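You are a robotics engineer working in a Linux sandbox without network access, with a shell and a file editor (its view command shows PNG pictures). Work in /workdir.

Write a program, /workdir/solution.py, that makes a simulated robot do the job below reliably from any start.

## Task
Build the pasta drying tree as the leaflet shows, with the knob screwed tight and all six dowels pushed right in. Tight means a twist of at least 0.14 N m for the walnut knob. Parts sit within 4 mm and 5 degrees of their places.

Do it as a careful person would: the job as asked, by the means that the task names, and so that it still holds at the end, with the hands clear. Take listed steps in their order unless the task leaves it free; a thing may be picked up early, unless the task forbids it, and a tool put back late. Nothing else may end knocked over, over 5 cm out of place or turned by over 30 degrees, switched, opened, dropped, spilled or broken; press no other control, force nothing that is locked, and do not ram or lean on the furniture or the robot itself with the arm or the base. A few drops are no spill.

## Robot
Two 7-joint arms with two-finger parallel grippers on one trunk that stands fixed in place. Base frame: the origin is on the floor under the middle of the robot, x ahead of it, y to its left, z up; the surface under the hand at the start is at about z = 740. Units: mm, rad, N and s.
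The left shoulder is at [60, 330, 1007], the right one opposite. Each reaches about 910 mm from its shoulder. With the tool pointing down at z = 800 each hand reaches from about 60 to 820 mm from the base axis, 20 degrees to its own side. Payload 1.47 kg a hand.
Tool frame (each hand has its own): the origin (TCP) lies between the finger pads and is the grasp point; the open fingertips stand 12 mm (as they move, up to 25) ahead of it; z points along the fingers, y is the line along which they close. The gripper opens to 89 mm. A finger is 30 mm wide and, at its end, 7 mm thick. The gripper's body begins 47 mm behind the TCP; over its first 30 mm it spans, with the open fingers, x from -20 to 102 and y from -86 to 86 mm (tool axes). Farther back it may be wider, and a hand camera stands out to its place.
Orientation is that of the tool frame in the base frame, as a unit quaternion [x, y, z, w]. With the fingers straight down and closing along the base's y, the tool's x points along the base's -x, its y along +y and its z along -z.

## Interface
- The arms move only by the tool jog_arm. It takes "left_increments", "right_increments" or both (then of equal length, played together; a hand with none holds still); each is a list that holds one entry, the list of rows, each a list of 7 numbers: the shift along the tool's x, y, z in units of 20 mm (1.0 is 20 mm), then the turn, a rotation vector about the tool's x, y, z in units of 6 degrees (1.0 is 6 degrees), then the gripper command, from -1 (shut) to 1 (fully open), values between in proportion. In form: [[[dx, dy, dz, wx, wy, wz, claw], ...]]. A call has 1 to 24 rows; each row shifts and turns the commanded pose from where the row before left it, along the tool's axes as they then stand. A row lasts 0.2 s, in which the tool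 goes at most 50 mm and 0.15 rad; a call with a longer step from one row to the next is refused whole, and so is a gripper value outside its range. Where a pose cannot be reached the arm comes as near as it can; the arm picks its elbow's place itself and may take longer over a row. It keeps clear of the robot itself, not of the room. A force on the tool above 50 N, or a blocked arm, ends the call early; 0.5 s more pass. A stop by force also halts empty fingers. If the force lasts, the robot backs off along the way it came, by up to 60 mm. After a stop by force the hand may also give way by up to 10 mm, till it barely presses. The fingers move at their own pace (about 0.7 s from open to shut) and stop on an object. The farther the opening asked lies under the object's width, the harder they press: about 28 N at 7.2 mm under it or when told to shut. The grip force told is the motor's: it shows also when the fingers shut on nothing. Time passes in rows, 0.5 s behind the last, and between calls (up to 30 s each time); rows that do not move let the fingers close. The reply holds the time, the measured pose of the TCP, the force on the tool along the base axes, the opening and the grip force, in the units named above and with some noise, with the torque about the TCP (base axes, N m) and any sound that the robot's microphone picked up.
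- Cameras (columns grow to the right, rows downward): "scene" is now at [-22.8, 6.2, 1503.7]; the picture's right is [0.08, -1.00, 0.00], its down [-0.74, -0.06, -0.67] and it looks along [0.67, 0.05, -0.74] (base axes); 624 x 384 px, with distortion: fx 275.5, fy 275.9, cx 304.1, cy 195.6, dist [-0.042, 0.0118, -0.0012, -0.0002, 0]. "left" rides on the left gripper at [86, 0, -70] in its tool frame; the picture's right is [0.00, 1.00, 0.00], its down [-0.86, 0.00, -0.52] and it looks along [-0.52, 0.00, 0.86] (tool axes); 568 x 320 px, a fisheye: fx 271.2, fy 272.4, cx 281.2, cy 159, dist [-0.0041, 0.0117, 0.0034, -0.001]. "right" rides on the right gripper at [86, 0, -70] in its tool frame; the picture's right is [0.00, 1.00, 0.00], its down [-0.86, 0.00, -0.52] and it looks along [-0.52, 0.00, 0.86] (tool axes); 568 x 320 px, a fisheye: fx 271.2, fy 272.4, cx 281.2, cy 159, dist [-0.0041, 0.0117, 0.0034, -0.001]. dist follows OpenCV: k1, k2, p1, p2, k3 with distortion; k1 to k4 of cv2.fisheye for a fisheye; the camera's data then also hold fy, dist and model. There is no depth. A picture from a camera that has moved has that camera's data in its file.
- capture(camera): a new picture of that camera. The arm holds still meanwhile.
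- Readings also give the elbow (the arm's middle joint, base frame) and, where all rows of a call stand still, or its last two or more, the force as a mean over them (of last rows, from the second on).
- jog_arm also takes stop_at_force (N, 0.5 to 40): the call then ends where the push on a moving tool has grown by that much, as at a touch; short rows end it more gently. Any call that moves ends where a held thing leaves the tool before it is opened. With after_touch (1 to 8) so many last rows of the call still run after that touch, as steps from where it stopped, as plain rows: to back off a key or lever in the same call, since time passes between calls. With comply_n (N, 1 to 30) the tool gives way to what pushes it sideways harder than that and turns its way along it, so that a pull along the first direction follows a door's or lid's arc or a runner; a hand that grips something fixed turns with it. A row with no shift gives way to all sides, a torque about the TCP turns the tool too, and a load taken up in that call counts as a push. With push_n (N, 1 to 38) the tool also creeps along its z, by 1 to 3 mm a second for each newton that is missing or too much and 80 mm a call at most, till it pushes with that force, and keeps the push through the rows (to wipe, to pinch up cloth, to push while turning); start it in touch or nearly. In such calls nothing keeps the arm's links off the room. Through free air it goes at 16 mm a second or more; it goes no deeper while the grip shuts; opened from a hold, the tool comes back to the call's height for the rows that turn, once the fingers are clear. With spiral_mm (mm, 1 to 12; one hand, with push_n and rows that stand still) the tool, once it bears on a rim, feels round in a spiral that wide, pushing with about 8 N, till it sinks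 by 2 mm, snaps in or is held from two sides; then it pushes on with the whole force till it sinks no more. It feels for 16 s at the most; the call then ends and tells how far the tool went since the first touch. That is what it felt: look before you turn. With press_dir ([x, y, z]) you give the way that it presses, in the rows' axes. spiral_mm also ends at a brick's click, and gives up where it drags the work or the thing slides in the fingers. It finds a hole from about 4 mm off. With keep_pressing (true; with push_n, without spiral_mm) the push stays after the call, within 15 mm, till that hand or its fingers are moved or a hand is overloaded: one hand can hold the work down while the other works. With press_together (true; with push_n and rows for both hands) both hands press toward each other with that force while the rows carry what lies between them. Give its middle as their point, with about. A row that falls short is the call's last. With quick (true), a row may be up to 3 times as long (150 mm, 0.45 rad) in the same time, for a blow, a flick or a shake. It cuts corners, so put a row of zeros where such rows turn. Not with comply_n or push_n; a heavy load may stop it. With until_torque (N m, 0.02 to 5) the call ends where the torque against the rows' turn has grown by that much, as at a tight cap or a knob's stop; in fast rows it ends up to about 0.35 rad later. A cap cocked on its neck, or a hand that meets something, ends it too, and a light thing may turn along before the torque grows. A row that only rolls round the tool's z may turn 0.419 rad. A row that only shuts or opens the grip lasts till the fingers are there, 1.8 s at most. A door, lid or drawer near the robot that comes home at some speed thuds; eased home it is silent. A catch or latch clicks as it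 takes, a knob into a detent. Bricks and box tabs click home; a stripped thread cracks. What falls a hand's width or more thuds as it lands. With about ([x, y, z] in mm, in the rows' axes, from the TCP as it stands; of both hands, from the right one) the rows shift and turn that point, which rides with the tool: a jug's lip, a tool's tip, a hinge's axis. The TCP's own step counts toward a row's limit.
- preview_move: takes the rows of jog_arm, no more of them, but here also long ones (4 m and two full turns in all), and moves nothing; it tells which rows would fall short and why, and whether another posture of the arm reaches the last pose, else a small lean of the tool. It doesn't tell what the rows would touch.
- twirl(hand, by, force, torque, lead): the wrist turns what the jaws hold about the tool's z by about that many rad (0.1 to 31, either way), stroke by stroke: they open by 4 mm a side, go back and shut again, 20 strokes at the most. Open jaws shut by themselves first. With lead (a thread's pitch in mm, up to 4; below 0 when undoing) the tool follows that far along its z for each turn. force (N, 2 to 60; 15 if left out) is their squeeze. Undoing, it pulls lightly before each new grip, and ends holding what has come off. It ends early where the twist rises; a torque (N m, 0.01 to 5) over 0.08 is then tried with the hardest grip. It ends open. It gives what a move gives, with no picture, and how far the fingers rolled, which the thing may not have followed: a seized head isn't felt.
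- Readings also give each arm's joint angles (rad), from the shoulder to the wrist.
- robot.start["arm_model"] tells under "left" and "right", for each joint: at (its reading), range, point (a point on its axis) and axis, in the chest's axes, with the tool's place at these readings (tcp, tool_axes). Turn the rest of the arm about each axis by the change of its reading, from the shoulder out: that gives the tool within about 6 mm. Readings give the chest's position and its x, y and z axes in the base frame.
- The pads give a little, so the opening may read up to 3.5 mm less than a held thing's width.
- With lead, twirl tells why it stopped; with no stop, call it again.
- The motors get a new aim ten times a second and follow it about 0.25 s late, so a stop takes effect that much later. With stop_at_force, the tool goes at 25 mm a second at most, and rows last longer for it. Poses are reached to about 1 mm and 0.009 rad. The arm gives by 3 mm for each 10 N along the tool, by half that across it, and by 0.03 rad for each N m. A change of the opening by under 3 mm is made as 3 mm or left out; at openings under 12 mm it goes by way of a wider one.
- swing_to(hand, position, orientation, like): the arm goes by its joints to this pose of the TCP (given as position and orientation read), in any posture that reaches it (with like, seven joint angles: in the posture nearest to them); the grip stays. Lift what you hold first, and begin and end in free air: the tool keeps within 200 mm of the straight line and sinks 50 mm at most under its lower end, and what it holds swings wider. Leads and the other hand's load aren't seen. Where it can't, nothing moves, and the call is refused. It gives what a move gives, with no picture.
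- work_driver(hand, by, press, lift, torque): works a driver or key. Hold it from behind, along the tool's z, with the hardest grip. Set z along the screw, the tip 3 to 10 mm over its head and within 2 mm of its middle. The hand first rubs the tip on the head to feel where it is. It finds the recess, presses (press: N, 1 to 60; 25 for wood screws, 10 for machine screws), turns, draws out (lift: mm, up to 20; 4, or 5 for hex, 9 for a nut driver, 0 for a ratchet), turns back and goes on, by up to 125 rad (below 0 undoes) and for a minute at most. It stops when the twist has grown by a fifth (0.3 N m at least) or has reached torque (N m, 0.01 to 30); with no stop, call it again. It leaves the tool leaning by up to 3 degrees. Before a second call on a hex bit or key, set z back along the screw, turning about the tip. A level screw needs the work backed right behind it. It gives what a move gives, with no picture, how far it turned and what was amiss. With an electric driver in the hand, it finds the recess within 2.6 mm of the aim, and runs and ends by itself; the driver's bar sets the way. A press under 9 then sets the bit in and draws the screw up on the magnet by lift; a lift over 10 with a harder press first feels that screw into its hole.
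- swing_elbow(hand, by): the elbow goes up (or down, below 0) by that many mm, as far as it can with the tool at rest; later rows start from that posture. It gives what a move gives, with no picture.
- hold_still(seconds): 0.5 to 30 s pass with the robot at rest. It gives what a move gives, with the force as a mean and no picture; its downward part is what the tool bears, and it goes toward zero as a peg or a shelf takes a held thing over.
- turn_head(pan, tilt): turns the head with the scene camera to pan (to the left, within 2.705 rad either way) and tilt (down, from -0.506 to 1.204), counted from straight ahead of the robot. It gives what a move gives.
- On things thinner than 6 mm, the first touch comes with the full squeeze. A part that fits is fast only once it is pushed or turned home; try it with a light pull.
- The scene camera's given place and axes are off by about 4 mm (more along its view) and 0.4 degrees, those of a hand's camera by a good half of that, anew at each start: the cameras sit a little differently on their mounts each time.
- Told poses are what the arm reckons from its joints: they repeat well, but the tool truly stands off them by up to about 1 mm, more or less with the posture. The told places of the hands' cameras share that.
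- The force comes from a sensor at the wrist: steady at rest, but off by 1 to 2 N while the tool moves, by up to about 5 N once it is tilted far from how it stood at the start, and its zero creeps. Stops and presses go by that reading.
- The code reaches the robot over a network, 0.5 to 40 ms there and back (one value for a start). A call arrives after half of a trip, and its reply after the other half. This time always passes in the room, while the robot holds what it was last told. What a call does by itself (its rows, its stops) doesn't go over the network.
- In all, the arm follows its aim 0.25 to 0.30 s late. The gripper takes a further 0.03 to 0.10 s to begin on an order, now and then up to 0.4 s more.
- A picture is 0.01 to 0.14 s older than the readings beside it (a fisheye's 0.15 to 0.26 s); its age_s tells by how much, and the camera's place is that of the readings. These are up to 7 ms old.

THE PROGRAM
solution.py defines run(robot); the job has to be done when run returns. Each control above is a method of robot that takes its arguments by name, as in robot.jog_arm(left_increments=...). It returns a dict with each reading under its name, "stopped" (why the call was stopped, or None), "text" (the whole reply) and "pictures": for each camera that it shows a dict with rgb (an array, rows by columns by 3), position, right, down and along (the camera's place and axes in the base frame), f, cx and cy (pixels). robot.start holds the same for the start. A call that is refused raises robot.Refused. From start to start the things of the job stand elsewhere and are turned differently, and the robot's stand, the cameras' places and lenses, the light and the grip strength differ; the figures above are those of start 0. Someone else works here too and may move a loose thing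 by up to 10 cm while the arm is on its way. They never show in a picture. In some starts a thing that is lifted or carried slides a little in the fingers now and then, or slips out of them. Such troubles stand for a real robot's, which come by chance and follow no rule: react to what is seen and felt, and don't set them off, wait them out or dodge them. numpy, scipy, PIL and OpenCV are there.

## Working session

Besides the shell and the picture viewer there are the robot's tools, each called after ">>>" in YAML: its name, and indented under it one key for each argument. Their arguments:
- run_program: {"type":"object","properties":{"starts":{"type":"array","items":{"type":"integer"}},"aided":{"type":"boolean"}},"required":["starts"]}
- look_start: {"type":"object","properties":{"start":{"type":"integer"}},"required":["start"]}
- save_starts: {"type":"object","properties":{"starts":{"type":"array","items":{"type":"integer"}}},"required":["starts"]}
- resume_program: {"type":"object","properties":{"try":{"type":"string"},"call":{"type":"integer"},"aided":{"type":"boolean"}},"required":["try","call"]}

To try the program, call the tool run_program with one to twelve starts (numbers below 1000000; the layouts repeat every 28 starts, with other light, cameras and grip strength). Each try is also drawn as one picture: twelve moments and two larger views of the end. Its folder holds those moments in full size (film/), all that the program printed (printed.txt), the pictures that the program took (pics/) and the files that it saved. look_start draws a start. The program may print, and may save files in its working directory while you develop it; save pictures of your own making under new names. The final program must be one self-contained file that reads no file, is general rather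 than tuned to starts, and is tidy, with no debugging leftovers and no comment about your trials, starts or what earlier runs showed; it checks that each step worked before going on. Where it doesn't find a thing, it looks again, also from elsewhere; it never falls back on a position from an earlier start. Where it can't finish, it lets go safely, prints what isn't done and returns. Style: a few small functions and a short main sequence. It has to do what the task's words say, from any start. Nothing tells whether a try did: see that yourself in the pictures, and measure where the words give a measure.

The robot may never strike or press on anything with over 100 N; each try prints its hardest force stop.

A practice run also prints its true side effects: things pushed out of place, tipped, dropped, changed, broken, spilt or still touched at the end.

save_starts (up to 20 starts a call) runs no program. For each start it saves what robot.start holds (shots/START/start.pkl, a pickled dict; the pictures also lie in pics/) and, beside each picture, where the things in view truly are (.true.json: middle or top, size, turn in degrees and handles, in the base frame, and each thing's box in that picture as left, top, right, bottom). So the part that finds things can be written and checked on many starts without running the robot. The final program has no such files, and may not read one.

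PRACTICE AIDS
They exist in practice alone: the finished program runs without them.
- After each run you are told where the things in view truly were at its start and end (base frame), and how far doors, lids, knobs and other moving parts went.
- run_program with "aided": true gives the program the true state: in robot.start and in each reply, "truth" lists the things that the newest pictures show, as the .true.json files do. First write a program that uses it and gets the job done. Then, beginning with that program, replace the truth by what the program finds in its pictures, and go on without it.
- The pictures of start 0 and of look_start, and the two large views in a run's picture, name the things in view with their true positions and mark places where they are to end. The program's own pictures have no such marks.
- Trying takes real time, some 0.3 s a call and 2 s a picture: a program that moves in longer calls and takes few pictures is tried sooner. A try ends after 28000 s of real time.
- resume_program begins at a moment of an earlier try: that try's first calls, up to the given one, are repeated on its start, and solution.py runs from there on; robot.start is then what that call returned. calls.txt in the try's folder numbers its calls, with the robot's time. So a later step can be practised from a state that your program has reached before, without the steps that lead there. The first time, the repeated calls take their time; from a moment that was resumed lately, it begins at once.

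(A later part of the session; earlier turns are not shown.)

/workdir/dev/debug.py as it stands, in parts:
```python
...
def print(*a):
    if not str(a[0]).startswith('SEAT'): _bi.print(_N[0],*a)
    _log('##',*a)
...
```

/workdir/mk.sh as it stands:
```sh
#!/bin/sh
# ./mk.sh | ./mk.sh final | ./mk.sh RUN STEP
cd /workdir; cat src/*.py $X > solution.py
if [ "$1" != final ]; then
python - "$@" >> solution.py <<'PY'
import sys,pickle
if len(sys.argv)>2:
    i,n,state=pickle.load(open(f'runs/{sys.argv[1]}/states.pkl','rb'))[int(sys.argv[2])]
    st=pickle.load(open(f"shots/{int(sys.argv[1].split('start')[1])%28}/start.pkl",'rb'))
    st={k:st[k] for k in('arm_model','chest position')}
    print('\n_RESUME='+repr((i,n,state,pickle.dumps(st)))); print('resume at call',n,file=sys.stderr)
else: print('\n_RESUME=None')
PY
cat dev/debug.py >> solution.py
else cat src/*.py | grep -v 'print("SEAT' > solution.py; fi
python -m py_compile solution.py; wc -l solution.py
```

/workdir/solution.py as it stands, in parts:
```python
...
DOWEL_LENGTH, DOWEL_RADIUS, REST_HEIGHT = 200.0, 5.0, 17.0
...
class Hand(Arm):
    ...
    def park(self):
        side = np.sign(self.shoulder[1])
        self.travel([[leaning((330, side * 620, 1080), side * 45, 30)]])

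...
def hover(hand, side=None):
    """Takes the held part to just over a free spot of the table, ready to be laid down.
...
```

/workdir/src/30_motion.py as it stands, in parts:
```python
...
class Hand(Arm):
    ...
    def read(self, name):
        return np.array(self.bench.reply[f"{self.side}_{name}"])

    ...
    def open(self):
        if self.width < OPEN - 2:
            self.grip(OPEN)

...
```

View /workdir/runs/037_start343/film.png

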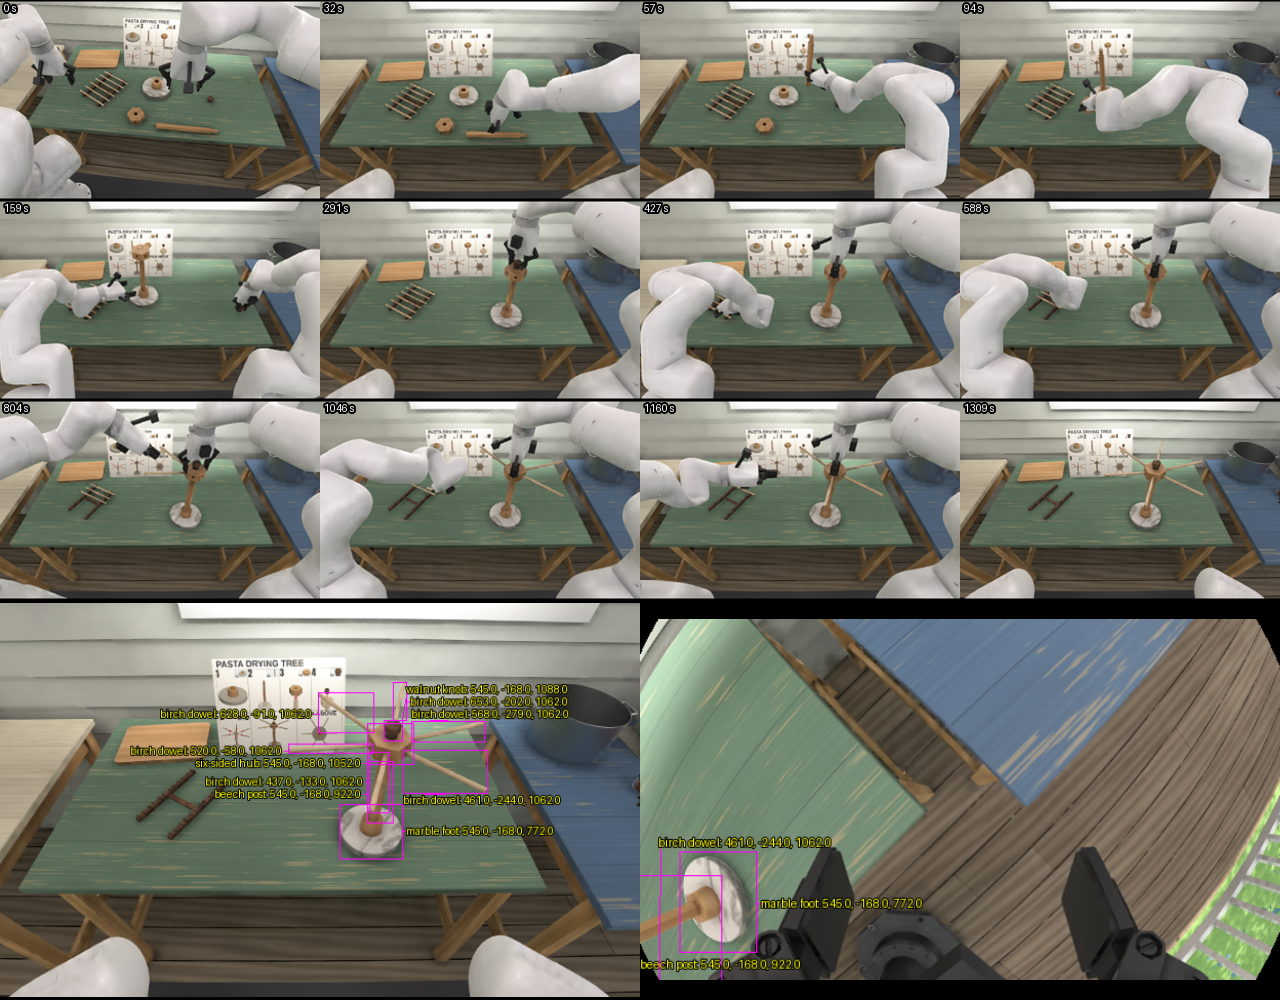

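>>> run_program:
  starts: [348,349,350,351,352,353,354,355,356,357,358,359]
  aided: true

```text
start 348: the program ran to its end; ended at 1176 s after 792 calls; force stops 0; side effects: none; picture: runs/038_start348/film.png
truly, at the start (base frame, mm): marble foot middle [581.0, -96.0, 772.0], turned -84.0 degrees; beech post middle [487.0, -430.0, 753.0], turned 77.0 degrees; six-sided hub middle [723.0, -420.0, 758.0], turned 137.0 degrees; birch dowel middle [444.0, 169.0, 757.0], turned -4.0 degrees; birch dowel middle [484.0, 166.0, 757.0], turned -4.0 degrees; birch dowel middle [524.0, 163.0, 757.0], turned -4.0 degrees; birch dowel middle [565.0, 160.0, 757.0], turned 176.0 degrees; birch dowel middle [604.0, 157.0, 757.0], turned -4.0 degrees; birch dowel middle [643.0, 154.0, 757.0], turned -4.0 degrees; walnut knob middle [649.0, -524.0, 758.0], turned -122.0 degrees; dowel rest middle [544.0, 162.0, 748.0], turned -94.0 degrees
truly, at the end (base frame, mm): marble foot middle [542.0, -178.0, 772.0], turned -15.0 degrees; beech post middle [542.0, -178.0, 922.0], turned 164.0 degrees; six-sided hub middle [542.0, -178.0, 1052.0], turned -139.0 degrees; birch dowel middle [434.0, -142.0, 1062.0], turned 99.0 degrees; birch dowel middle [455.0, -251.0, 1062.0], turned 161.0 degrees; birch dowel middle [567.0, -289.0, 1062.0], turned -158.0 degrees; birch dowel middle [649.0, -215.0, 1062.0], turned 41.0 degrees; birch dowel middle [627.0, -103.0, 1062.0], turned -20.0 degrees; birch dowel middle [520.0, -67.0, 1063.0], turned 45.0 degrees; walnut knob middle [542.0, -178.0, 1088.0], turned -74.0 degrees
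792 The drying tree is built.

start 349: the program ran to its end; ended at 1355 s after 920 calls; force stops 0; side effects: none; picture: runs/038_start349/film.png
truly, at the start (base frame, mm): marble foot middle [696.0, -80.0, 772.0], turned 127.0 degrees; beech post middle [529.0, -310.0, 753.0], turned 89.0 degrees; six-sided hub middle [675.0, -335.0, 758.0], turned -120.0 degrees; birch dowel middle [603.0, 267.0, 757.0], turned -34.0 degrees; birch dowel middle [636.0, 244.0, 757.0], turned -34.0 degrees; birch dowel middle [669.0, 222.0, 757.0], turned -34.0 degrees; birch dowel middle [703.0, 199.0, 757.0], turned 146.0 degrees; birch dowel middle [735.0, 177.0, 757.0], turned -34.0 degrees; birch dowel middle [768.0, 154.0, 757.0], turned -34.0 degrees; walnut knob middle [656.0, -451.0, 758.0], turned 4.0 degrees; dowel rest middle [686.0, 210.0, 748.0], turned -124.0 degrees
truly, at the end (base frame, mm): marble foot middle [583.0, -184.0, 772.0], turned 166.0 degrees; beech post middle [583.0, -184.0, 922.0], turned 44.0 degrees; six-sided hub middle [583.0, -184.0, 1052.0], turned -18.0 degrees; birch dowel middle [475.0, -151.0, 1062.0], turned -138.0 degrees; birch dowel middle [499.0, -261.0, 1062.0], turned -83.0 degrees; birch dowel middle [608.0, -295.0, 1062.0], turned -16.0 degrees; birch dowel middle [691.0, -218.0, 1062.0], turned -79.0 degrees; birch dowel middle [666.0, -108.0, 1063.0], turned 98.0 degrees; birch dowel middle [558.0, -74.0, 1063.0], turned 160.0 degrees; walnut knob middle [583.0, -184.0, 1088.0], turned 46.0 degrees
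920 The drying tree is built.

start 350: the program ran to its end; ended at 1222 s after 819 calls; force stops 0; side effects: none; picture: runs/038_start350/film.png
truly, at the start (base frame, mm): marble foot middle [596.0, 9.0, 772.0], turned -104.0 degrees; beech post middle [556.0, -374.0, 753.0], turned 67.0 degrees; six-sided hub middle [737.0, -206.0, 758.0], turned -56.0 degrees; birch dowel middle [581.0, 251.0, 757.0], turned 2.0 degrees; birch dowel middle [621.0, 253.0, 757.0], turned 2.0 degrees; birch dowel middle [661.0, 255.0, 757.0], turned 2.0 degrees; birch dowel middle [702.0, 256.0, 757.0], turned -178.0 degrees; birch dowel middle [741.0, 258.0, 757.0], turned 2.0 degrees; birch dowel middle [781.0, 260.0, 757.0], turned 2.0 degrees; walnut knob middle [770.0, -377.0, 758.0], turned -100.0 degrees; dowel rest middle [681.0, 256.0, 748.0], turned -88.0 degrees
truly, at the end (base frame, mm): marble foot middle [558.0, -177.0, 772.0], turned -15.0 degrees; beech post middle [558.0, -177.0, 922.0], turned 163.0 degrees; six-sided hub middle [558.0, -177.0, 1052.0], turned -20.0 degrees; birch dowel middle [451.0, -139.0, 1062.0], turned 99.0 degrees; birch dowel middle [472.0, -251.0, 1062.0], turned 161.0 degrees; birch dowel middle [579.0, -288.0, 1062.0], turned -140.0 degrees; birch dowel middle [665.0, -214.0, 1062.0], turned 42.0 degrees; birch dowel middle [643.0, -103.0, 1062.0], turned -20.0 degrees; birch dowel middle [535.0, -66.0, 1063.0], turned 109.0 degrees; walnut knob middle [558.0, -177.0, 1088.0], turned -16.0 degrees
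819 The drying tree is built.

start 351: the program ran to its end; ended at 1211 s after 808 calls; force stops 0; side effects: none; picture: runs/038_start351/film.png
truly, at the start (base frame, mm): marble foot middle [630.0, -87.0, 772.0], turned -62.0 degrees; beech post middle [471.0, -321.0, 753.0], turned 95.0 degrees; six-sided hub middle [564.0, -530.0, 758.0], turned -3.0 degrees; birch dowel middle [435.0, 220.0, 757.0], turned 2.0 degrees; birch dowel middle [475.0, 221.0, 757.0], turned 2.0 degrees; birch dowel middle [515.0, 223.0, 757.0], turned 2.0 degrees; birch dowel middle [556.0, 225.0, 757.0], turned -178.0 degrees; birch dowel middle [595.0, 226.0, 757.0], turned 2.0 degrees; birch dowel middle [635.0, 228.0, 757.0], turned 2.0 degrees; walnut knob middle [751.0, -356.0, 758.0], turned 76.0 degrees; dowel rest middle [536.0, 224.0, 748.0], turned -88.0 degrees
truly, at the end (base frame, mm): marble foot middle [560.0, -179.0, 772.0], turned -15.0 degrees; beech post middle [560.0, -179.0, 922.0], turned -16.0 degrees; six-sided hub middle [560.0, -179.0, 1052.0], turned 42.0 degrees; birch dowel middle [452.0, -144.0, 1062.0], turned 104.0 degrees; birch dowel middle [477.0, -255.0, 1062.0], turned -147.0 degrees; birch dowel middle [584.0, -289.0, 1062.0], turned -136.0 degrees; birch dowel middle [668.0, -214.0, 1062.0], turned 42.0 degrees; birch dowel middle [643.0, -102.0, 1063.0], turned -17.0 degrees; birch dowel middle [535.0, -68.0, 1062.0], turned 42.0 degrees; walnut knob middle [560.0, -179.0, 1088.0], turned 106.0 degrees
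808 The drying tree is built.

start 352: the program ran to its end; ended at 1219 s after 817 calls; force stops 0; side effects: none; picture: runs/038_start352/film.png
truly, at the start (base frame, mm): marble foot middle [706.0, -69.0, 772.0], turned -128.0 degrees; beech post middle [533.0, -404.0, 753.0], turned 79.0 degrees; six-sided hub middle [740.0, -495.0, 758.0], turned -125.0 degrees; birch dowel middle [568.0, 175.0, 757.0], turned 1.0 degrees; birch dowel middle [608.0, 176.0, 757.0], turned 1.0 degrees; birch dowel middle [648.0, 176.0, 757.0], turned 1.0 degrees; birch dowel middle [690.0, 177.0, 757.0], turned -179.0 degrees; birch dowel middle [728.0, 177.0, 757.0], turned 1.0 degrees; birch dowel middle [768.0, 178.0, 757.0], turned 1.0 degrees; walnut knob middle [674.0, -312.0, 758.0], turned 106.0 degrees
truly, at the end (base frame, mm): marble foot middle [587.0, -186.0, 772.0], turned -75.0 degrees; beech post middle [587.0, -186.0, 922.0], turned 43.0 degrees; six-sided hub middle [587.0, -186.0, 1052.0], turned 41.0 degrees; birch dowel middle [480.0, -151.0, 1062.0], turned 105.0 degrees; birch dowel middle [503.0, -261.0, 1062.0], turned 163.0 degrees; birch dowel middle [609.0, -297.0, 1062.0], turned -140.0 degrees; birch dowel middle [694.0, -223.0, 1062.0], turned 43.0 degrees; birch dowel middle [671.0, -110.0, 1062.0], turned -19.0 degrees; birch dowel middle [564.0, -75.0, 1063.0], turned 85.0 degrees; walnut knob middle [587.0, -186.0, 1088.0], turned 164.0 degrees
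817 The drying tree is built.

start 353: the program ran to its end; ended at 1444 s after 1016 calls; force stops 0; side effects: none; picture: runs/038_start353/film.png
truly, at the start (base frame, mm): marble foot middle [827.0, -46.0, 772.0], turned 100.0 degrees; beech post middle [590.0, -317.0, 753.0], turned 85.0 degrees; six-sided hub middle [650.0, -22.0, 758.0], turned 177.0 degrees; birch dowel middle [592.0, 323.0, 757.0], turned -29.0 degrees; birch dowel middle [627.0, 304.0, 757.0], turned -29.0 degrees; birch dowel middle [662.0, 284.0, 757.0], turned -29.0 degrees; birch dowel middle [698.0, 264.0, 757.0], turned 151.0 degrees; birch dowel middle [732.0, 246.0, 757.0], turned -29.0 degrees; birch dowel middle [767.0, 227.0, 757.0], turned -29.0 degrees; walnut knob middle [700.0, -442.0, 758.0], turned 90.0 degrees; dowel rest middle [680.0, 274.0, 748.0], turned -119.0 degrees
truly, at the end (base frame, mm): marble foot middle [585.0, -183.0, 772.0], turned 106.0 degrees; beech post middle [585.0, -183.0, 922.0], turned 44.0 degrees; six-sided hub middle [585.0, -182.0, 1052.0], turned 162.0 degrees; birch dowel middle [478.0, -147.0, 1062.0], turned -137.0 degrees; birch dowel middle [500.0, -257.0, 1062.0], turned -77.0 degrees; birch dowel middle [610.0, -293.0, 1062.0], turned -16.0 degrees; birch dowel middle [694.0, -216.0, 1062.0], turned -78.0 degrees; birch dowel middle [669.0, -106.0, 1062.0], turned 104.0 degrees; birch dowel middle [560.0, -72.0, 1063.0], turned 159.0 degrees; walnut knob middle [585.0, -183.0, 1088.0], turned 163.0 degrees
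1016 The drying tree is built.

start 354: the program ran to its end; ended at 1233 s after 840 calls; force stops 0; side effects: none; picture: runs/038_start354/film.png
truly, at the start (base frame, mm): marble foot middle [639.0, 23.0, 772.0], turned -70.0 degrees; beech post middle [464.0, -226.0, 753.0], turned 101.0 degrees; six-sided hub middle [589.0, -276.0, 758.0], turned -160.0 degrees; birch dowel middle [541.0, 271.0, 757.0], turned 10.0 degrees; birch dowel middle [581.0, 279.0, 757.0], turned 10.0 degrees; birch dowel middle [620.0, 286.0, 757.0], turned 10.0 degrees; birch dowel middle [661.0, 293.0, 757.0], turned -170.0 degrees; birch dowel middle [699.0, 300.0, 757.0], turned 10.0 degrees; birch dowel middle [738.0, 307.0, 757.0], turned 10.0 degrees; walnut knob middle [676.0, -218.0, 758.0], turned 0.0 degrees; dowel rest middle [640.0, 289.0, 748.0], turned -80.0 degrees
truly, at the end (base frame, mm): marble foot middle [552.0, -174.0, 772.0], turned 45.0 degrees; beech post middle [552.0, -174.0, 922.0], turned 164.0 degrees; six-sided hub middle [552.0, -174.0, 1052.0], turned -78.0 degrees; birch dowel middle [444.0, -138.0, 1062.0], turned 103.0 degrees; birch dowel middle [467.0, -249.0, 1062.0], turned 162.0 degrees; birch dowel middle [577.0, -284.0, 1062.0], turned -139.0 degrees; birch dowel middle [659.0, -210.0, 1062.0], turned 41.0 degrees; birch dowel middle [635.0, -97.0, 1062.0], turned -19.0 degrees; birch dowel middle [529.0, -63.0, 1064.0], turned 45.0 degrees; walnut knob middle [552.0, -174.0, 1088.0], turned 101.0 degrees
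840 The drying tree is built.

start 355: the program ran to its end; ended at 1190 s after 781 calls; force stops 0; side effects: none; picture: runs/038_start355/film.png
truly, at the start (base frame, mm): marble foot middle [607.0, -128.0, 772.0], turned 149.0 degrees; beech post middle [428.0, -379.0, 753.0], turned 78.0 degrees; six-sided hub middle [659.0, -445.0, 758.0], turned -6.0 degrees; birch dowel middle [429.0, 259.0, 757.0], turned -20.0 degrees; birch dowel middle [467.0, 245.0, 757.0], turned -20.0 degrees; birch dowel middle [504.0, 232.0, 757.0], turned -20.0 degrees; birch dowel middle [543.0, 218.0, 757.0], turned 160.0 degrees; birch dowel middle [579.0, 205.0, 757.0], turned -20.0 degrees; birch dowel middle [617.0, 191.0, 757.0], turned -20.0 degrees; walnut knob middle [553.0, -343.0, 758.0], turned -6.0 degrees; dowel rest middle [524.0, 225.0, 748.0], turned -110.0 degrees
truly, at the end (base frame, mm): marble foot middle [555.0, -177.0, 772.0], turned -134.0 degrees; beech post middle [555.0, -177.0, 922.0], turned 165.0 degrees; six-sided hub middle [555.0, -177.0, 1052.0], turned 43.0 degrees; birch dowel middle [447.0, -142.0, 1062.0], turned -136.0 degrees; birch dowel middle [470.0, -252.0, 1062.0], turned 161.0 degrees; birch dowel middle [580.0, -288.0, 1062.0], turned -139.0 degrees; birch dowel middle [663.0, -211.0, 1062.0], turned 44.0 degrees; birch dowel middle [638.0, -100.0, 1062.0], turned -19.0 degrees; birch dowel middle [530.0, -67.0, 1062.0], turned 42.0 degrees; walnut knob middle [555.0, -177.0, 1088.0], turned 46.0 degrees
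781 The drying tree is built.

start 356: the program ran to its end; ended at 1191 s after 805 calls; force stops 0; side effects: none; picture: runs/038_start356/film.png
truly, at the start (base frame, mm): marble foot middle [674.0, -326.0, 772.0], turned 149.0 degrees; beech post middle [487.0, -472.0, 753.0], turned 81.0 degrees; six-sided hub middle [565.0, -44.0, 758.0], turned -176.0 degrees; birch dowel middle [543.0, 133.0, 757.0], turned 1.0 degrees; birch dowel middle [583.0, 134.0, 757.0], turned 1.0 degrees; birch dowel middle [623.0, 134.0, 757.0], turned 1.0 degrees; birch dowel middle [664.0, 135.0, 757.0], turned -179.0 degrees; birch dowel middle [703.0, 136.0, 757.0], turned 1.0 degrees; birch dowel middle [743.0, 137.0, 757.0], turned 1.0 degrees; walnut knob middle [573.0, -503.0, 758.0], turned 112.0 degrees; dowel rest middle [643.0, 135.0, 748.0], turned -89.0 degrees; pasta drying tree leaflet middle [918.0, -106.0, 873.0], turned -93.0 degrees
truly, at the end (base frame, mm): marble foot middle [548.0, -206.0, 772.0], turned -134.0 degrees; beech post middle [548.0, -206.0, 922.0], turned 44.0 degrees; six-sided hub middle [548.0, -206.0, 1052.0], turned -138.0 degrees; birch dowel middle [440.0, -172.0, 1062.0], turned 101.0 degrees; birch dowel middle [465.0, -283.0, 1062.0], turned 161.0 degrees; birch dowel middle [572.0, -317.0, 1062.0], turned -139.0 degrees; birch dowel middle [656.0, -241.0, 1062.0], turned 41.0 degrees; birch dowel middle [632.0, -130.0, 1062.0], turned -19.0 degrees; birch dowel middle [522.0, -96.0, 1064.0], turned 48.0 degrees; walnut knob middle [548.0, -206.0, 1088.0], turned -134.0 degrees
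805 The drying tree is built.

start 357: the program ran to its end; ended at 1484 s after 1006 calls; force stops 0; side effects: none; picture: runs/038_start357/film.png
truly, at the start (base frame, mm): marble foot middle [721.0, 89.0, 772.0], turned 94.0 degrees; beech post middle [544.0, -147.0, 753.0], turned 94.0 degrees; six-sided hub middle [529.0, 88.0, 758.0], turned 53.0 degrees; birch dowel middle [534.0, 339.0, 757.0], turned -11.0 degrees; birch dowel middle [574.0, 331.0, 757.0], turned -11.0 degrees; birch dowel middle [613.0, 324.0, 757.0], turned -11.0 degrees; birch dowel middle [654.0, 316.0, 757.0], turned 169.0 degrees; birch dowel middle [692.0, 308.0, 757.0], turned -11.0 degrees; birch dowel middle [731.0, 301.0, 757.0], turned -11.0 degrees; walnut knob middle [773.0, -73.0, 758.0], turned 150.0 degrees; dowel rest middle [633.0, 320.0, 748.0], turned -101.0 degrees
truly, at the end (base frame, mm): marble foot middle [558.0, -189.0, 772.0], turned 105.0 degrees; beech post middle [558.0, -189.0, 922.0], turned 43.0 degrees; six-sided hub middle [558.0, -189.0, 1052.0], turned 101.0 degrees; birch dowel middle [451.0, -151.0, 1062.0], turned -143.0 degrees; birch dowel middle [473.0, -263.0, 1062.0], turned 162.0 degrees; birch dowel middle [578.0, -300.0, 1062.0], turned -141.0 degrees; birch dowel middle [665.0, -225.0, 1062.0], turned 42.0 degrees; birch dowel middle [643.0, -114.0, 1062.0], turned 102.0 degrees; birch dowel middle [535.0, -78.0, 1062.0], turned 161.0 degrees; walnut knob middle [558.0, -189.0, 1088.0], turned 163.0 degrees
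128 Setback: the knob has slipped out of the fingers
1006 The drying tree is built.

start 358: the program ran to its end; ended at 1298 s after 847 calls; force stops 0; side effects: none; picture: runs/038_start358/film.png
truly, at the start (base frame, mm): marble foot middle [631.0, -133.0, 772.0], turned 2.0 degrees; beech post middle [514.0, -429.0, 753.0], turned 85.0 degrees; six-sided hub middle [824.0, -470.0, 758.0], turned 147.0 degrees; birch dowel middle [542.0, 140.0, 757.0], turned 5.0 degrees; birch dowel middle [582.0, 144.0, 757.0], turned 5.0 degrees; birch dowel middle [621.0, 148.0, 757.0], turned 5.0 degrees; birch dowel middle [663.0, 152.0, 757.0], turned -175.0 degrees; birch dowel middle [701.0, 155.0, 757.0], turned 5.0 degrees; birch dowel middle [741.0, 159.0, 757.0], turned 5.0 degrees; walnut knob middle [795.0, -150.0, 758.0], turned 71.0 degrees; dowel rest middle [642.0, 150.0, 748.0], turned -85.0 degrees; small pasta board middle [980.0, 305.0, 748.0], turned -85.0 degrees
truly, at the end (base frame, mm): marble foot middle [563.0, -189.0, 772.0], turned 45.0 degrees; beech post middle [563.0, -189.0, 922.0], turned -15.0 degrees; six-sided hub middle [563.0, -189.0, 1052.0], turned 162.0 degrees; birch dowel middle [455.0, -155.0, 1062.0], turned 101.0 degrees; birch dowel middle [478.0, -265.0, 1062.0], turned 161.0 degrees; birch dowel middle [587.0, -300.0, 1062.0], turned -140.0 degrees; birch dowel middle [671.0, -224.0, 1062.0], turned 42.0 degrees; birch dowel middle [647.0, -113.0, 1062.0], turned -19.0 degrees; birch dowel middle [538.0, -79.0, 1064.0], turned 47.0 degrees; walnut knob middle [563.0, -189.0, 1088.0], turned 44.0 degrees
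847 The drying tree is built.

start 359: the program ran to its end; ended at 1400 s after 933 calls; force stops 0; side effects: none; picture: runs/038_start359/film.png
truly, at the start (base frame, mm): marble foot middle [638.0, -68.0, 772.0], turned 80.0 degrees; beech post middle [615.0, -399.0, 753.0], turned 96.0 degrees; six-sided hub middle [799.0, -289.0, 758.0], turned 104.0 degrees; birch dowel middle [561.0, 250.0, 757.0], turned -8.0 degrees; birch dowel middle [601.0, 244.0, 757.0], turned -8.0 degrees; birch dowel middle [641.0, 239.0, 757.0], turned -8.0 degrees; birch dowel middle [681.0, 233.0, 757.0], turned 172.0 degrees; birch dowel middle [720.0, 227.0, 757.0], turned -8.0 degrees; birch dowel middle [759.0, 222.0, 757.0], turned -8.0 degrees; walnut knob middle [808.0, -101.0, 758.0], turned 39.0 degrees; dowel rest middle [661.0, 236.0, 748.0], turned -98.0 degrees
truly, at the end (base frame, mm): marble foot middle [587.0, -184.0, 772.0], turned 105.0 degrees; beech post middle [587.0, -184.0, 922.0], turned -16.0 degrees; six-sided hub middle [587.0, -183.0, 1052.0], turned 163.0 degrees; birch dowel middle [478.0, -151.0, 1062.0], turned 107.0 degrees; birch dowel middle [504.0, -261.0, 1062.0], turned 163.0 degrees; birch dowel middle [612.0, -294.0, 1062.0], turned -138.0 degrees; birch dowel middle [696.0, -215.0, 1062.0], turned 49.0 degrees; birch dowel middle [670.0, -106.0, 1062.0], turned -16.0 degrees; birch dowel middle [560.0, -74.0, 1063.0], turned 160.0 degrees; walnut knob middle [587.0, -184.0, 1088.0], turned 45.0 degrees
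933 The drying tree is built.
```

```bash
cd /workdir; cat src/*.py | grep -v 'print("SEAT' > /tmp/f.py; python - <<'E'
import ast,re,collections
src=open('/tmp/f.py').read(); t=ast.parse(src)
words=collections.Counter(re.findall(r'[A-Za-z_]\w*',src))
for n in ast.walk(t):
    if isinstance(n,(ast.FunctionDef,ast.ClassDef)) and words[n.name]<2: print('unused def',n.name)
    if isinstance(n,ast.Name) and isinstance(n.ctx,ast.Store) and words[n.id]<2: print('unused name',n.id,n.lineno)
for f in ast.walk(t):
    if isinstance(f,ast.FunctionDef):
        st={n.id for n in ast.walk(f) if isinstance(n,ast.Name) and isinstance(n.ctx,ast.Store)}|{a.arg for a in f.args.args}
        ld={n.id for n in ast.walk(f) if isinstance(n,ast.Name) and isinstance(n.ctx,ast.Load)}
        if st-ld-{'_','self'}: print(f.name,st-ld-{'_','self'})
        if f.end_lineno-f.lineno>28: print('long',f.name,f.end_lineno-f.lineno)
E
awk 'length>120{print FNR": "$0}' /tmp/f.py
```

```text
unused name DOWEL_RADIUS 20
long fit 34
long pick_up 29
long route 30
669:     "knob": [(18, 0, 0, 0), (18, 0, 180, 0)] + [(17, turn, tilt, 0) for tilt in (75, 142) for turn in range(0, 360, 45)],
```

```bash
cd /workdir; python - <<'E'
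import sys
sys.path.insert(0,'dev'); from ed import sub
sub('10','DOWEL_LENGTH, DOWEL_RADIUS, REST_HEIGHT = 200.0, 5.0, 17.0','DOWEL_LENGTH, REST_HEIGHT = 200.0, 17.0')
sub('40','''    "knob": [(18, 0, 0, 0), (18, 0, 180, 0)] + [(17,''','''    "knob": [(18, 0, 0, 0), (18, 0, 180, 0)]
    + [(17,''')
sub('60','''"""Takes the knob, moves the tree within reach and sets the knob on the stud. Gives its seat."""''',
 '''"""Takes the knob out of the tree's way, slides the tree within reach and sets the knob on. Gives its seat."""''')
sub('40','''            hover(hand) if hand.load else hand.park()
''','''            if hand.load:
                hover(hand)
            else:
                hand.park()
''')
sub('10','''3.5, DOWEL_LENGTH))],
              "blue", []),''','''3.5, DOWEL_LENGTH))], "blue", []),''')
E
./mk.sh final; awk 'length>120{print FNR": "$0}' solution.py; grep -n 'print(\|open(\|import \|truth\|SEAT ' solution.py; grep -n '#' solution.py; cp -r src /tmp/src_039; cp solution.py /tmp/solution_039.py; md5sum solution.py
```

```text
1389 solution.py
6:import copy
7:from contextlib import suppress
8:from itertools import product
10:import cv2
11:import numpy as np
12:from scipy.spatial.transform import Rotation
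559:    def open(self):
747:                hand.open()
918:        hand.open()
1030:        hand.open()
1124:    hand.open()
1135:    hand.open()
1194:    hand.open()
1298:    hand.open()
1375:            print(f"Setback: {trouble}")
1389:    print("Not done: " + ", ".join(missing) if missing else "The drying tree is built.")
30:# ---------------------------------------------------------------- geometry
91:# ---------------------------------------------------------------- shapes of the parts
108:# Each part: convex solids, the colour channel that sets it off, and rims of dark holes.
135:# ---------------------------------------------------------------- seeing
311:# For each thing: the height of its map, its size, its possible headings and its patches of colour.
396:# ---------------------------------------------------------------- moving
659:# ---------------------------------------------------------------- the things on the table
661:# The ways a thing may rest, the usual one first: the height of its middle, its heading, tilt and roll.
848:# ---------------------------------------------------------------- handling parts
850:# For each part: the opening to come with, and the range of the opening once it is held.
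1063:# ---------------------------------------------------------------- the steps
1065:# For each part: what it sits on, how high, how deep it goes on, and from where its seat is seen.
10d5cc65ad50c8b119064ad111be1ca3  solution.py
```

>>> run_program:
  starts: [1000,1001,1002,1003,1004,1005,1006,1007,1008,1009,1010,1011]
  aided: false

```text
start 1000: the program ran to its end; ended at 1204 s after 805 calls; force stops 0; side effects: none; picture: runs/039_start1000/film.png
truly, at the start (base frame, mm): marble foot middle [674.0, -326.0, 772.0], turned 149.0 degrees; beech post middle [487.0, -472.0, 753.0], turned 81.0 degrees; six-sided hub middle [565.0, -44.0, 758.0], turned -176.0 degrees; birch dowel middle [543.0, 133.0, 757.0], turned 1.0 degrees; birch dowel middle [583.0, 134.0, 757.0], turned 1.0 degrees; birch dowel middle [623.0, 134.0, 757.0], turned 1.0 degrees; birch dowel middle [664.0, 135.0, 757.0], turned -179.0 degrees; birch dowel middle [703.0, 136.0, 757.0], turned 1.0 degrees; birch dowel middle [743.0, 137.0, 757.0], turned 1.0 degrees; walnut knob middle [573.0, -503.0, 758.0], turned 112.0 degrees; dowel rest middle [643.0, 135.0, 748.0], turned -89.0 degrees
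truly, at the end (base frame, mm): marble foot middle [544.0, -215.0, 772.0], turned -135.0 degrees; beech post middle [544.0, -215.0, 922.0], turned 43.0 degrees; six-sided hub middle [544.0, -215.0, 1052.0], turned -139.0 degrees; birch dowel middle [437.0, -177.0, 1062.0], turned 101.0 degrees; birch dowel middle [458.0, -289.0, 1062.0], turned 161.0 degrees; birch dowel middle [568.0, -325.0, 1062.0], turned -139.0 degrees; birch dowel middle [652.0, -249.0, 1062.0], turned 46.0 degrees; birch dowel middle [629.0, -139.0, 1062.0], turned -21.0 degrees; birch dowel middle [519.0, -104.0, 1063.0], turned 43.0 degrees; walnut knob middle [544.0, -215.0, 1088.0], turned -135.0 degrees
The drying tree is built.

start 1001: the program ran to its end; ended at 1303 s after 901 calls; force stops 0; side effects: none; picture: runs/039_start1001/film.png
truly, at the start (base frame, mm): marble foot middle [721.0, 88.0, 772.0], turned 94.0 degrees; beech post middle [544.0, -147.0, 753.0], turned 94.0 degrees; six-sided hub middle [529.0, 88.0, 758.0], turned 53.0 degrees; birch dowel middle [534.0, 339.0, 757.0], turned -11.0 degrees; birch dowel middle [574.0, 331.0, 757.0], turned -11.0 degrees; birch dowel middle [613.0, 323.0, 757.0], turned -11.0 degrees; birch dowel middle [654.0, 316.0, 757.0], turned 169.0 degrees; birch dowel middle [692.0, 308.0, 757.0], turned -11.0 degrees; birch dowel middle [731.0, 301.0, 757.0], turned -11.0 degrees; walnut knob middle [773.0, -74.0, 758.0], turned 150.0 degrees; dowel rest middle [633.0, 319.0, 748.0], turned -101.0 degrees
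truly, at the end (base frame, mm): marble foot middle [548.0, -172.0, 772.0], turned 166.0 degrees; beech post middle [548.0, -172.0, 922.0], turned 104.0 degrees; six-sided hub middle [548.0, -172.0, 1052.0], turned 161.0 degrees; birch dowel middle [441.0, -136.0, 1062.0], turned 102.0 degrees; birch dowel middle [464.0, -248.0, 1062.0], turned 163.0 degrees; birch dowel middle [572.0, -283.0, 1062.0], turned -139.0 degrees; birch dowel middle [656.0, -208.0, 1062.0], turned -79.0 degrees; birch dowel middle [632.0, -97.0, 1062.0], turned 102.0 degrees; birch dowel middle [525.0, -62.0, 1064.0], turned 156.0 degrees; walnut knob middle [548.0, -173.0, 1088.0], turned -135.0 degrees
The drying tree is built.

start 1002: the program ran to its end; ended at 1227 s after 830 calls; force stops 0; side effects: none; picture: runs/039_start1002/film.png
truly, at the start (base frame, mm): marble foot middle [631.0, -133.0, 772.0], turned 2.0 degrees; beech post middle [514.0, -429.0, 753.0], turned 85.0 degrees; six-sided hub middle [824.0, -470.0, 758.0], turned 147.0 degrees; birch dowel middle [542.0, 140.0, 757.0], turned 5.0 degrees; birch dowel middle [582.0, 144.0, 757.0], turned 5.0 degrees; birch dowel middle [621.0, 148.0, 757.0], turned 5.0 degrees; birch dowel middle [663.0, 152.0, 757.0], turned -175.0 degrees; birch dowel middle [701.0, 155.0, 757.0], turned 5.0 degrees; birch dowel middle [741.0, 159.0, 757.0], turned 5.0 degrees; walnut knob middle [795.0, -150.0, 758.0], turned 71.0 degrees; dowel rest middle [642.0, 150.0, 748.0], turned -85.0 degrees
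truly, at the end (base frame, mm): marble foot middle [566.0, -185.0, 772.0], turned 46.0 degrees; beech post middle [566.0, -185.0, 922.0], turned -16.0 degrees; six-sided hub middle [566.0, -185.0, 1052.0], turned 162.0 degrees; birch dowel middle [457.0, -152.0, 1062.0], turned 102.0 degrees; birch dowel middle [481.0, -260.0, 1062.0], turned 161.0 degrees; birch dowel middle [591.0, -296.0, 1062.0], turned -138.0 degrees; birch dowel middle [674.0, -219.0, 1062.0], turned 40.0 degrees; birch dowel middle [650.0, -110.0, 1062.0], turned -19.0 degrees; birch dowel middle [542.0, -75.0, 1063.0], turned 42.0 degrees; walnut knob middle [566.0, -185.0, 1088.0], turned 104.0 degrees
The drying tree is built.

start 1003: the program ran to its end; ended at 1313 s after 908 calls; force stops 0; side effects: none; picture: runs/039_start1003/film.png
truly, at the start (base frame, mm): marble foot middle [638.0, -68.0, 772.0], turned 80.0 degrees; beech post middle [615.0, -399.0, 753.0], turned 96.0 degrees; six-sided hub middle [799.0, -289.0, 758.0], turned 104.0 degrees; birch dowel middle [561.0, 250.0, 757.0], turned -8.0 degrees; birch dowel middle [601.0, 244.0, 757.0], turned -8.0 degrees; birch dowel middle [641.0, 239.0, 757.0], turned -8.0 degrees; birch dowel middle [681.0, 233.0, 757.0], turned 172.0 degrees; birch dowel middle [720.0, 227.0, 757.0], turned -8.0 degrees; birch dowel middle [759.0, 222.0, 757.0], turned -8.0 degrees; walnut knob middle [808.0, -101.0, 758.0], turned 39.0 degrees
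truly, at the end (base frame, mm): marble foot middle [589.0, -182.0, 772.0], turned 105.0 degrees; beech post middle [589.0, -182.0, 922.0], turned -16.0 degrees; six-sided hub middle [589.0, -182.0, 1052.0], turned 161.0 degrees; birch dowel middle [481.0, -146.0, 1062.0], turned 101.0 degrees; birch dowel middle [504.0, -257.0, 1062.0], turned 160.0 degrees; birch dowel middle [611.0, -293.0, 1062.0], turned -140.0 degrees; birch dowel middle [696.0, -218.0, 1062.0], turned 46.0 degrees; birch dowel middle [673.0, -106.0, 1062.0], turned 44.0 degrees; birch dowel middle [564.0, -71.0, 1062.0], turned 162.0 degrees; walnut knob middle [589.0, -182.0, 1088.0], turned 93.0 degrees
The drying tree is built.

start 1004: the program ran to its end; ended at 1210 s after 799 calls; force stops 0; side effects: none; picture: runs/039_start1004/film.png
truly, at the start (base frame, mm): marble foot middle [592.0, 73.0, 772.0], turned 88.0 degrees; beech post middle [404.0, -187.0, 753.0], turned 101.0 degrees; six-sided hub middle [613.0, -372.0, 758.0], turned -153.0 degrees; birch dowel middle [454.0, 335.0, 757.0], turned 3.0 degrees; birch dowel middle [494.0, 337.0, 757.0], turned 3.0 degrees; birch dowel middle [534.0, 339.0, 757.0], turned 3.0 degrees; birch dowel middle [575.0, 342.0, 757.0], turned -177.0 degrees; birch dowel middle [614.0, 344.0, 757.0], turned 3.0 degrees; birch dowel middle [654.0, 346.0, 757.0], turned 3.0 degrees; walnut knob middle [574.0, -178.0, 758.0], turned -106.0 degrees; dowel rest middle [555.0, 340.0, 748.0], turned -87.0 degrees
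truly, at the end (base frame, mm): marble foot middle [557.0, -177.0, 772.0], turned 165.0 degrees; beech post middle [557.0, -177.0, 922.0], turned 104.0 degrees; six-sided hub middle [557.0, -177.0, 1052.0], turned -19.0 degrees; birch dowel middle [450.0, -140.0, 1062.0], turned 99.0 degrees; birch dowel middle [472.0, -252.0, 1062.0], turned 162.0 degrees; birch dowel middle [579.0, -288.0, 1062.0], turned -141.0 degrees; birch dowel middle [664.0, -213.0, 1062.0], turned 43.0 degrees; birch dowel middle [643.0, -103.0, 1062.0], turned -20.0 degrees; birch dowel middle [533.0, -66.0, 1064.0], turned 46.0 degrees; walnut knob middle [557.0, -177.0, 1088.0], turned -76.0 degrees
The drying tree is built.

start 1005: the program ran to its end; ended at 1229 s after 821 calls; force stops 0; side effects: none; picture: runs/039_start1005/film.png
truly, at the start (base frame, mm): marble foot middle [597.0, -4.0, 772.0], turned 90.0 degrees; beech post middle [508.0, -266.0, 753.0], turned 89.0 degrees; six-sided hub middle [605.0, -356.0, 758.0], turned -143.0 degrees; birch dowel middle [500.0, 234.0, 757.0], turned 32.0 degrees; birch dowel middle [534.0, 255.0, 757.0], turned 32.0 degrees; birch dowel middle [568.0, 276.0, 757.0], turned 32.0 degrees; birch dowel middle [603.0, 298.0, 757.0], turned -148.0 degrees; birch dowel middle [636.0, 318.0, 757.0], turned 32.0 degrees; birch dowel middle [670.0, 339.0, 757.0], turned 32.0 degrees; walnut knob middle [776.0, -285.0, 758.0], turned -31.0 degrees; dowel rest middle [586.0, 287.0, 748.0], turned -58.0 degrees
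truly, at the end (base frame, mm): marble foot middle [562.0, -181.0, 772.0], turned 165.0 degrees; beech post middle [562.0, -181.0, 922.0], turned 104.0 degrees; six-sided hub middle [562.0, -181.0, 1052.0], turned 41.0 degrees; birch dowel middle [455.0, -144.0, 1062.0], turned 102.0 degrees; birch dowel middle [475.0, -255.0, 1062.0], turned 159.0 degrees; birch dowel middle [586.0, -292.0, 1062.0], turned -139.0 degrees; birch dowel middle [669.0, -218.0, 1062.0], turned 42.0 degrees; birch dowel middle [648.0, -107.0, 1062.0], turned -20.0 degrees; birch dowel middle [539.0, -71.0, 1063.0], turned 42.0 degrees; walnut knob middle [562.0, -181.0, 1088.0], turned 44.0 degrees
The drying tree is built.

start 1006: the program ran to its end; ended at 1358 s after 913 calls; force stops 0; side effects: none; picture: runs/039_start1006/film.png
truly, at the start (base frame, mm): marble foot middle [675.0, 24.0, 772.0], turned -24.0 degrees; beech post middle [474.0, -307.0, 753.0], turned 95.0 degrees; six-sided hub middle [651.0, -200.0, 758.0], turned 152.0 degrees; birch dowel middle [562.0, 270.0, 757.0], turned 20.0 degrees; birch dowel middle [600.0, 284.0, 757.0], turned 20.0 degrees; birch dowel middle [637.0, 297.0, 757.0], turned 20.0 degrees; birch dowel middle [676.0, 311.0, 757.0], turned -160.0 degrees; birch dowel middle [713.0, 324.0, 757.0], turned 20.0 degrees; birch dowel middle [750.0, 338.0, 757.0], turned 20.0 degrees; walnut knob middle [701.0, -355.0, 758.0], turned 126.0 degrees
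truly, at the end (base frame, mm): marble foot middle [550.0, -175.0, 772.0], turned 45.0 degrees; beech post middle [550.0, -175.0, 922.0], turned 104.0 degrees; six-sided hub middle [550.0, -175.0, 1052.0], turned -78.0 degrees; birch dowel middle [442.0, -142.0, 1062.0], turned 107.0 degrees; birch dowel middle [466.0, -251.0, 1062.0], turned 161.0 degrees; birch dowel middle [575.0, -286.0, 1062.0], turned -139.0 degrees; birch dowel middle [658.0, -210.0, 1062.0], turned 40.0 degrees; birch dowel middle [634.0, -99.0, 1062.0], turned -16.0 degrees; birch dowel middle [524.0, -65.0, 1063.0], turned 31.0 degrees; walnut knob middle [550.0, -175.0, 1088.0], turned 166.0 degrees
Setback: the dowel has slipped out of the fingers
Setback: the dowel has slipped out of the fingers
The drying tree is built.

start 1007: the program ran to its end; ended at 1290 s after 854 calls; force stops 0; side effects: none; picture: runs/039_start1007/film.png
truly, at the start (base frame, mm): marble foot middle [658.0, 36.0, 772.0], turned -50.0 degrees; beech post middle [599.0, -266.0, 753.0], turned 86.0 degrees; six-sided hub middle [812.0, -196.0, 758.0], turned 115.0 degrees; birch dowel middle [594.0, 306.0, 757.0], turned 17.0 degrees; birch dowel middle [632.0, 318.0, 757.0], turned 17.0 degrees; birch dowel middle [670.0, 330.0, 757.0], turned 17.0 degrees; birch dowel middle [710.0, 342.0, 757.0], turned -163.0 degrees; birch dowel middle [747.0, 354.0, 757.0], turned 17.0 degrees; birch dowel middle [785.0, 366.0, 757.0], turned 17.0 degrees; walnut knob middle [694.0, -339.0, 758.0], turned 163.0 degrees
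truly, at the end (base frame, mm): marble foot middle [577.0, -182.0, 772.0], turned 46.0 degrees; beech post middle [577.0, -182.0, 922.0], turned 165.0 degrees; six-sided hub middle [577.0, -182.0, 1052.0], turned -137.0 degrees; birch dowel middle [469.0, -149.0, 1062.0], turned 102.0 degrees; birch dowel middle [494.0, -260.0, 1062.0], turned 162.0 degrees; birch dowel middle [603.0, -292.0, 1062.0], turned -138.0 degrees; birch dowel middle [686.0, -216.0, 1062.0], turned 44.0 degrees; birch dowel middle [660.0, -105.0, 1062.0], turned -18.0 degrees; birch dowel middle [551.0, -72.0, 1064.0], turned 79.0 degrees; walnut knob middle [577.0, -182.0, 1088.0], turned -72.0 degrees
The drying tree is built.

start 1008: the program ran to its end; ended at 1287 s after 836 calls; force stops 0; side effects: none; picture: runs/039_start1008/film.png
truly, at the start (base frame, mm): marble foot middle [598.0, 57.0, 772.0], turned -100.0 degrees; beech post middle [647.0, -217.0, 753.0], turned 102.0 degrees; six-sided hub middle [780.0, -83.0, 758.0], turned 51.0 degrees; birch dowel middle [562.0, 335.0, 757.0], turned -5.0 degrees; birch dowel middle [602.0, 332.0, 757.0], turned -5.0 degrees; birch dowel middle [642.0, 328.0, 757.0], turned -5.0 degrees; birch dowel middle [683.0, 325.0, 757.0], turned 175.0 degrees; birch dowel middle [721.0, 321.0, 757.0], turned -5.0 degrees; birch dowel middle [761.0, 318.0, 757.0], turned -5.0 degrees; walnut knob middle [734.0, -250.0, 758.0], turned -46.0 degrees; dowel rest middle [662.0, 326.0, 748.0], turned -95.0 degrees
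truly, at the end (base frame, mm): marble foot middle [580.0, -178.0, 772.0], turned -12.0 degrees; beech post middle [580.0, -178.0, 922.0], turned 106.0 degrees; six-sided hub middle [580.0, -178.0, 1052.0], turned 164.0 degrees; birch dowel middle [471.0, -146.0, 1062.0], turned 105.0 degrees; birch dowel middle [498.0, -256.0, 1062.0], turned 163.0 degrees; birch dowel middle [607.0, -288.0, 1062.0], turned -136.0 degrees; birch dowel middle [689.0, -208.0, 1062.0], turned 46.0 degrees; birch dowel middle [662.0, -100.0, 1062.0], turned 104.0 degrees; birch dowel middle [551.0, -68.0, 1062.0], turned 119.0 degrees; walnut knob middle [579.0, -178.0, 1088.0], turned -12.0 degrees
The drying tree is built.

start 1009: the program ran to its end; ended at 1444 s after 980 calls; force stops 0; side effects: none; picture: runs/039_start1009/film.png
truly, at the start (base frame, mm): marble foot middle [739.0, -99.0, 772.0], turned -106.0 degrees; beech post middle [605.0, -378.0, 753.0], turned 99.0 degrees; six-sided hub middle [538.0, -117.0, 758.0], turned 71.0 degrees; birch dowel middle [569.0, 215.0, 757.0], turned 18.0 degrees; birch dowel middle [607.0, 227.0, 757.0], turned 18.0 degrees; birch dowel middle [645.0, 239.0, 757.0], turned 18.0 degrees; birch dowel middle [684.0, 252.0, 757.0], turned -162.0 degrees; birch dowel middle [721.0, 264.0, 757.0], turned 18.0 degrees; birch dowel middle [759.0, 276.0, 757.0], turned 18.0 degrees; walnut knob middle [687.0, -361.0, 758.0], turned -29.0 degrees; dowel rest middle [665.0, 245.0, 748.0], turned -72.0 degrees
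truly, at the end (base frame, mm): marble foot middle [556.0, -192.0, 772.0], turned -78.0 degrees; beech post middle [556.0, -192.0, 922.0], turned 41.0 degrees; six-sided hub middle [556.0, -192.0, 1052.0], turned 161.0 degrees; birch dowel middle [449.0, -154.0, 1062.0], turned -171.0 degrees; birch dowel middle [470.0, -266.0, 1062.0], turned -133.0 degrees; birch dowel middle [579.0, -303.0, 1062.0], turned 108.0 degrees; birch dowel middle [533.0, -81.0, 1064.0], turned 43.0 degrees; birch dowel middle [640.0, -116.0, 1062.0], turned -21.0 degrees; birch dowel middle [663.0, -228.0, 1062.0], turned -32.0 degrees; walnut knob middle [556.0, -192.0, 1088.0], turned 42.0 degrees
Setback: the dowel has slipped out of the fingers
Setback: the dowel has slipped out of the fingers
The drying tree is built.

start 1010: the program ran to its end; ended at 1186 s after 808 calls; force stops 0; side effects: none; picture: runs/039_start1010/film.png
truly, at the start (base frame, mm): marble foot middle [627.0, -56.0, 772.0], turned -87.0 degrees; beech post middle [610.0, -445.0, 753.0], turned 108.0 degrees; six-sided hub middle [760.0, -340.0, 758.0], turned 20.0 degrees; birch dowel middle [499.0, 172.0, 757.0], turned 11.0 degrees; birch dowel middle [538.0, 180.0, 757.0], turned 11.0 degrees; birch dowel middle [577.0, 187.0, 757.0], turned 11.0 degrees; birch dowel middle [618.0, 195.0, 757.0], turned -169.0 degrees; birch dowel middle [656.0, 202.0, 757.0], turned 11.0 degrees; birch dowel middle [695.0, 209.0, 757.0], turned 11.0 degrees; walnut knob middle [748.0, -191.0, 758.0], turned 55.0 degrees; dowel rest middle [598.0, 191.0, 748.0], turned -79.0 degrees
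truly, at the end (base frame, mm): marble foot middle [545.0, -170.0, 772.0], turned -16.0 degrees; beech post middle [545.0, -170.0, 922.0], turned 44.0 degrees; six-sided hub middle [545.0, -170.0, 1052.0], turned 162.0 degrees; birch dowel middle [437.0, -137.0, 1062.0], turned 102.0 degrees; birch dowel middle [460.0, -246.0, 1062.0], turned 164.0 degrees; birch dowel middle [569.0, -281.0, 1062.0], turned -137.0 degrees; birch dowel middle [653.0, -204.0, 1062.0], turned 36.0 degrees; birch dowel middle [630.0, -95.0, 1062.0], turned -19.0 degrees; birch dowel middle [522.0, -60.0, 1062.0], turned 45.0 degrees; walnut knob middle [545.0, -170.0, 1088.0], turned 99.0 degrees
The drying tree is built.

start 1011: the program ran to its end; ended at 1249 s after 860 calls; force stops 0; side effects: none; picture: runs/039_start1011/film.png
truly, at the start (base frame, mm): marble foot middle [626.0, -81.0, 772.0], turned 169.0 degrees; beech post middle [596.0, -411.0, 753.0], turned 73.0 degrees; six-sided hub middle [736.0, -305.0, 758.0], turned -71.0 degrees; birch dowel middle [544.0, 193.0, 757.0], turned -11.0 degrees; birch dowel middle [583.0, 185.0, 757.0], turned -11.0 degrees; birch dowel middle [622.0, 177.0, 757.0], turned -11.0 degrees; birch dowel middle [663.0, 169.0, 757.0], turned 169.0 degrees; birch dowel middle [701.0, 161.0, 757.0], turned -11.0 degrees; birch dowel middle [740.0, 153.0, 757.0], turned -11.0 degrees; walnut knob middle [695.0, -418.0, 758.0], turned -162.0 degrees
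truly, at the end (base frame, mm): marble foot middle [566.0, -177.0, 772.0], turned -136.0 degrees; beech post middle [566.0, -177.0, 922.0], turned 102.0 degrees; six-sided hub middle [566.0, -177.0, 1052.0], turned -80.0 degrees; birch dowel middle [459.0, -140.0, 1062.0], turned 102.0 degrees; birch dowel middle [480.0, -251.0, 1062.0], turned 160.0 degrees; birch dowel middle [587.0, -288.0, 1062.0], turned -139.0 degrees; birch dowel middle [673.0, -215.0, 1062.0], turned 41.0 degrees; birch dowel middle [653.0, -103.0, 1062.0], turned -22.0 degrees; birch dowel middle [545.0, -66.0, 1064.0], turned 77.0 degrees; walnut knob middle [566.0, -177.0, 1088.0], turned -81.0 degrees
Setback: the post has slipped out of the fingers
The drying tree is built.
```

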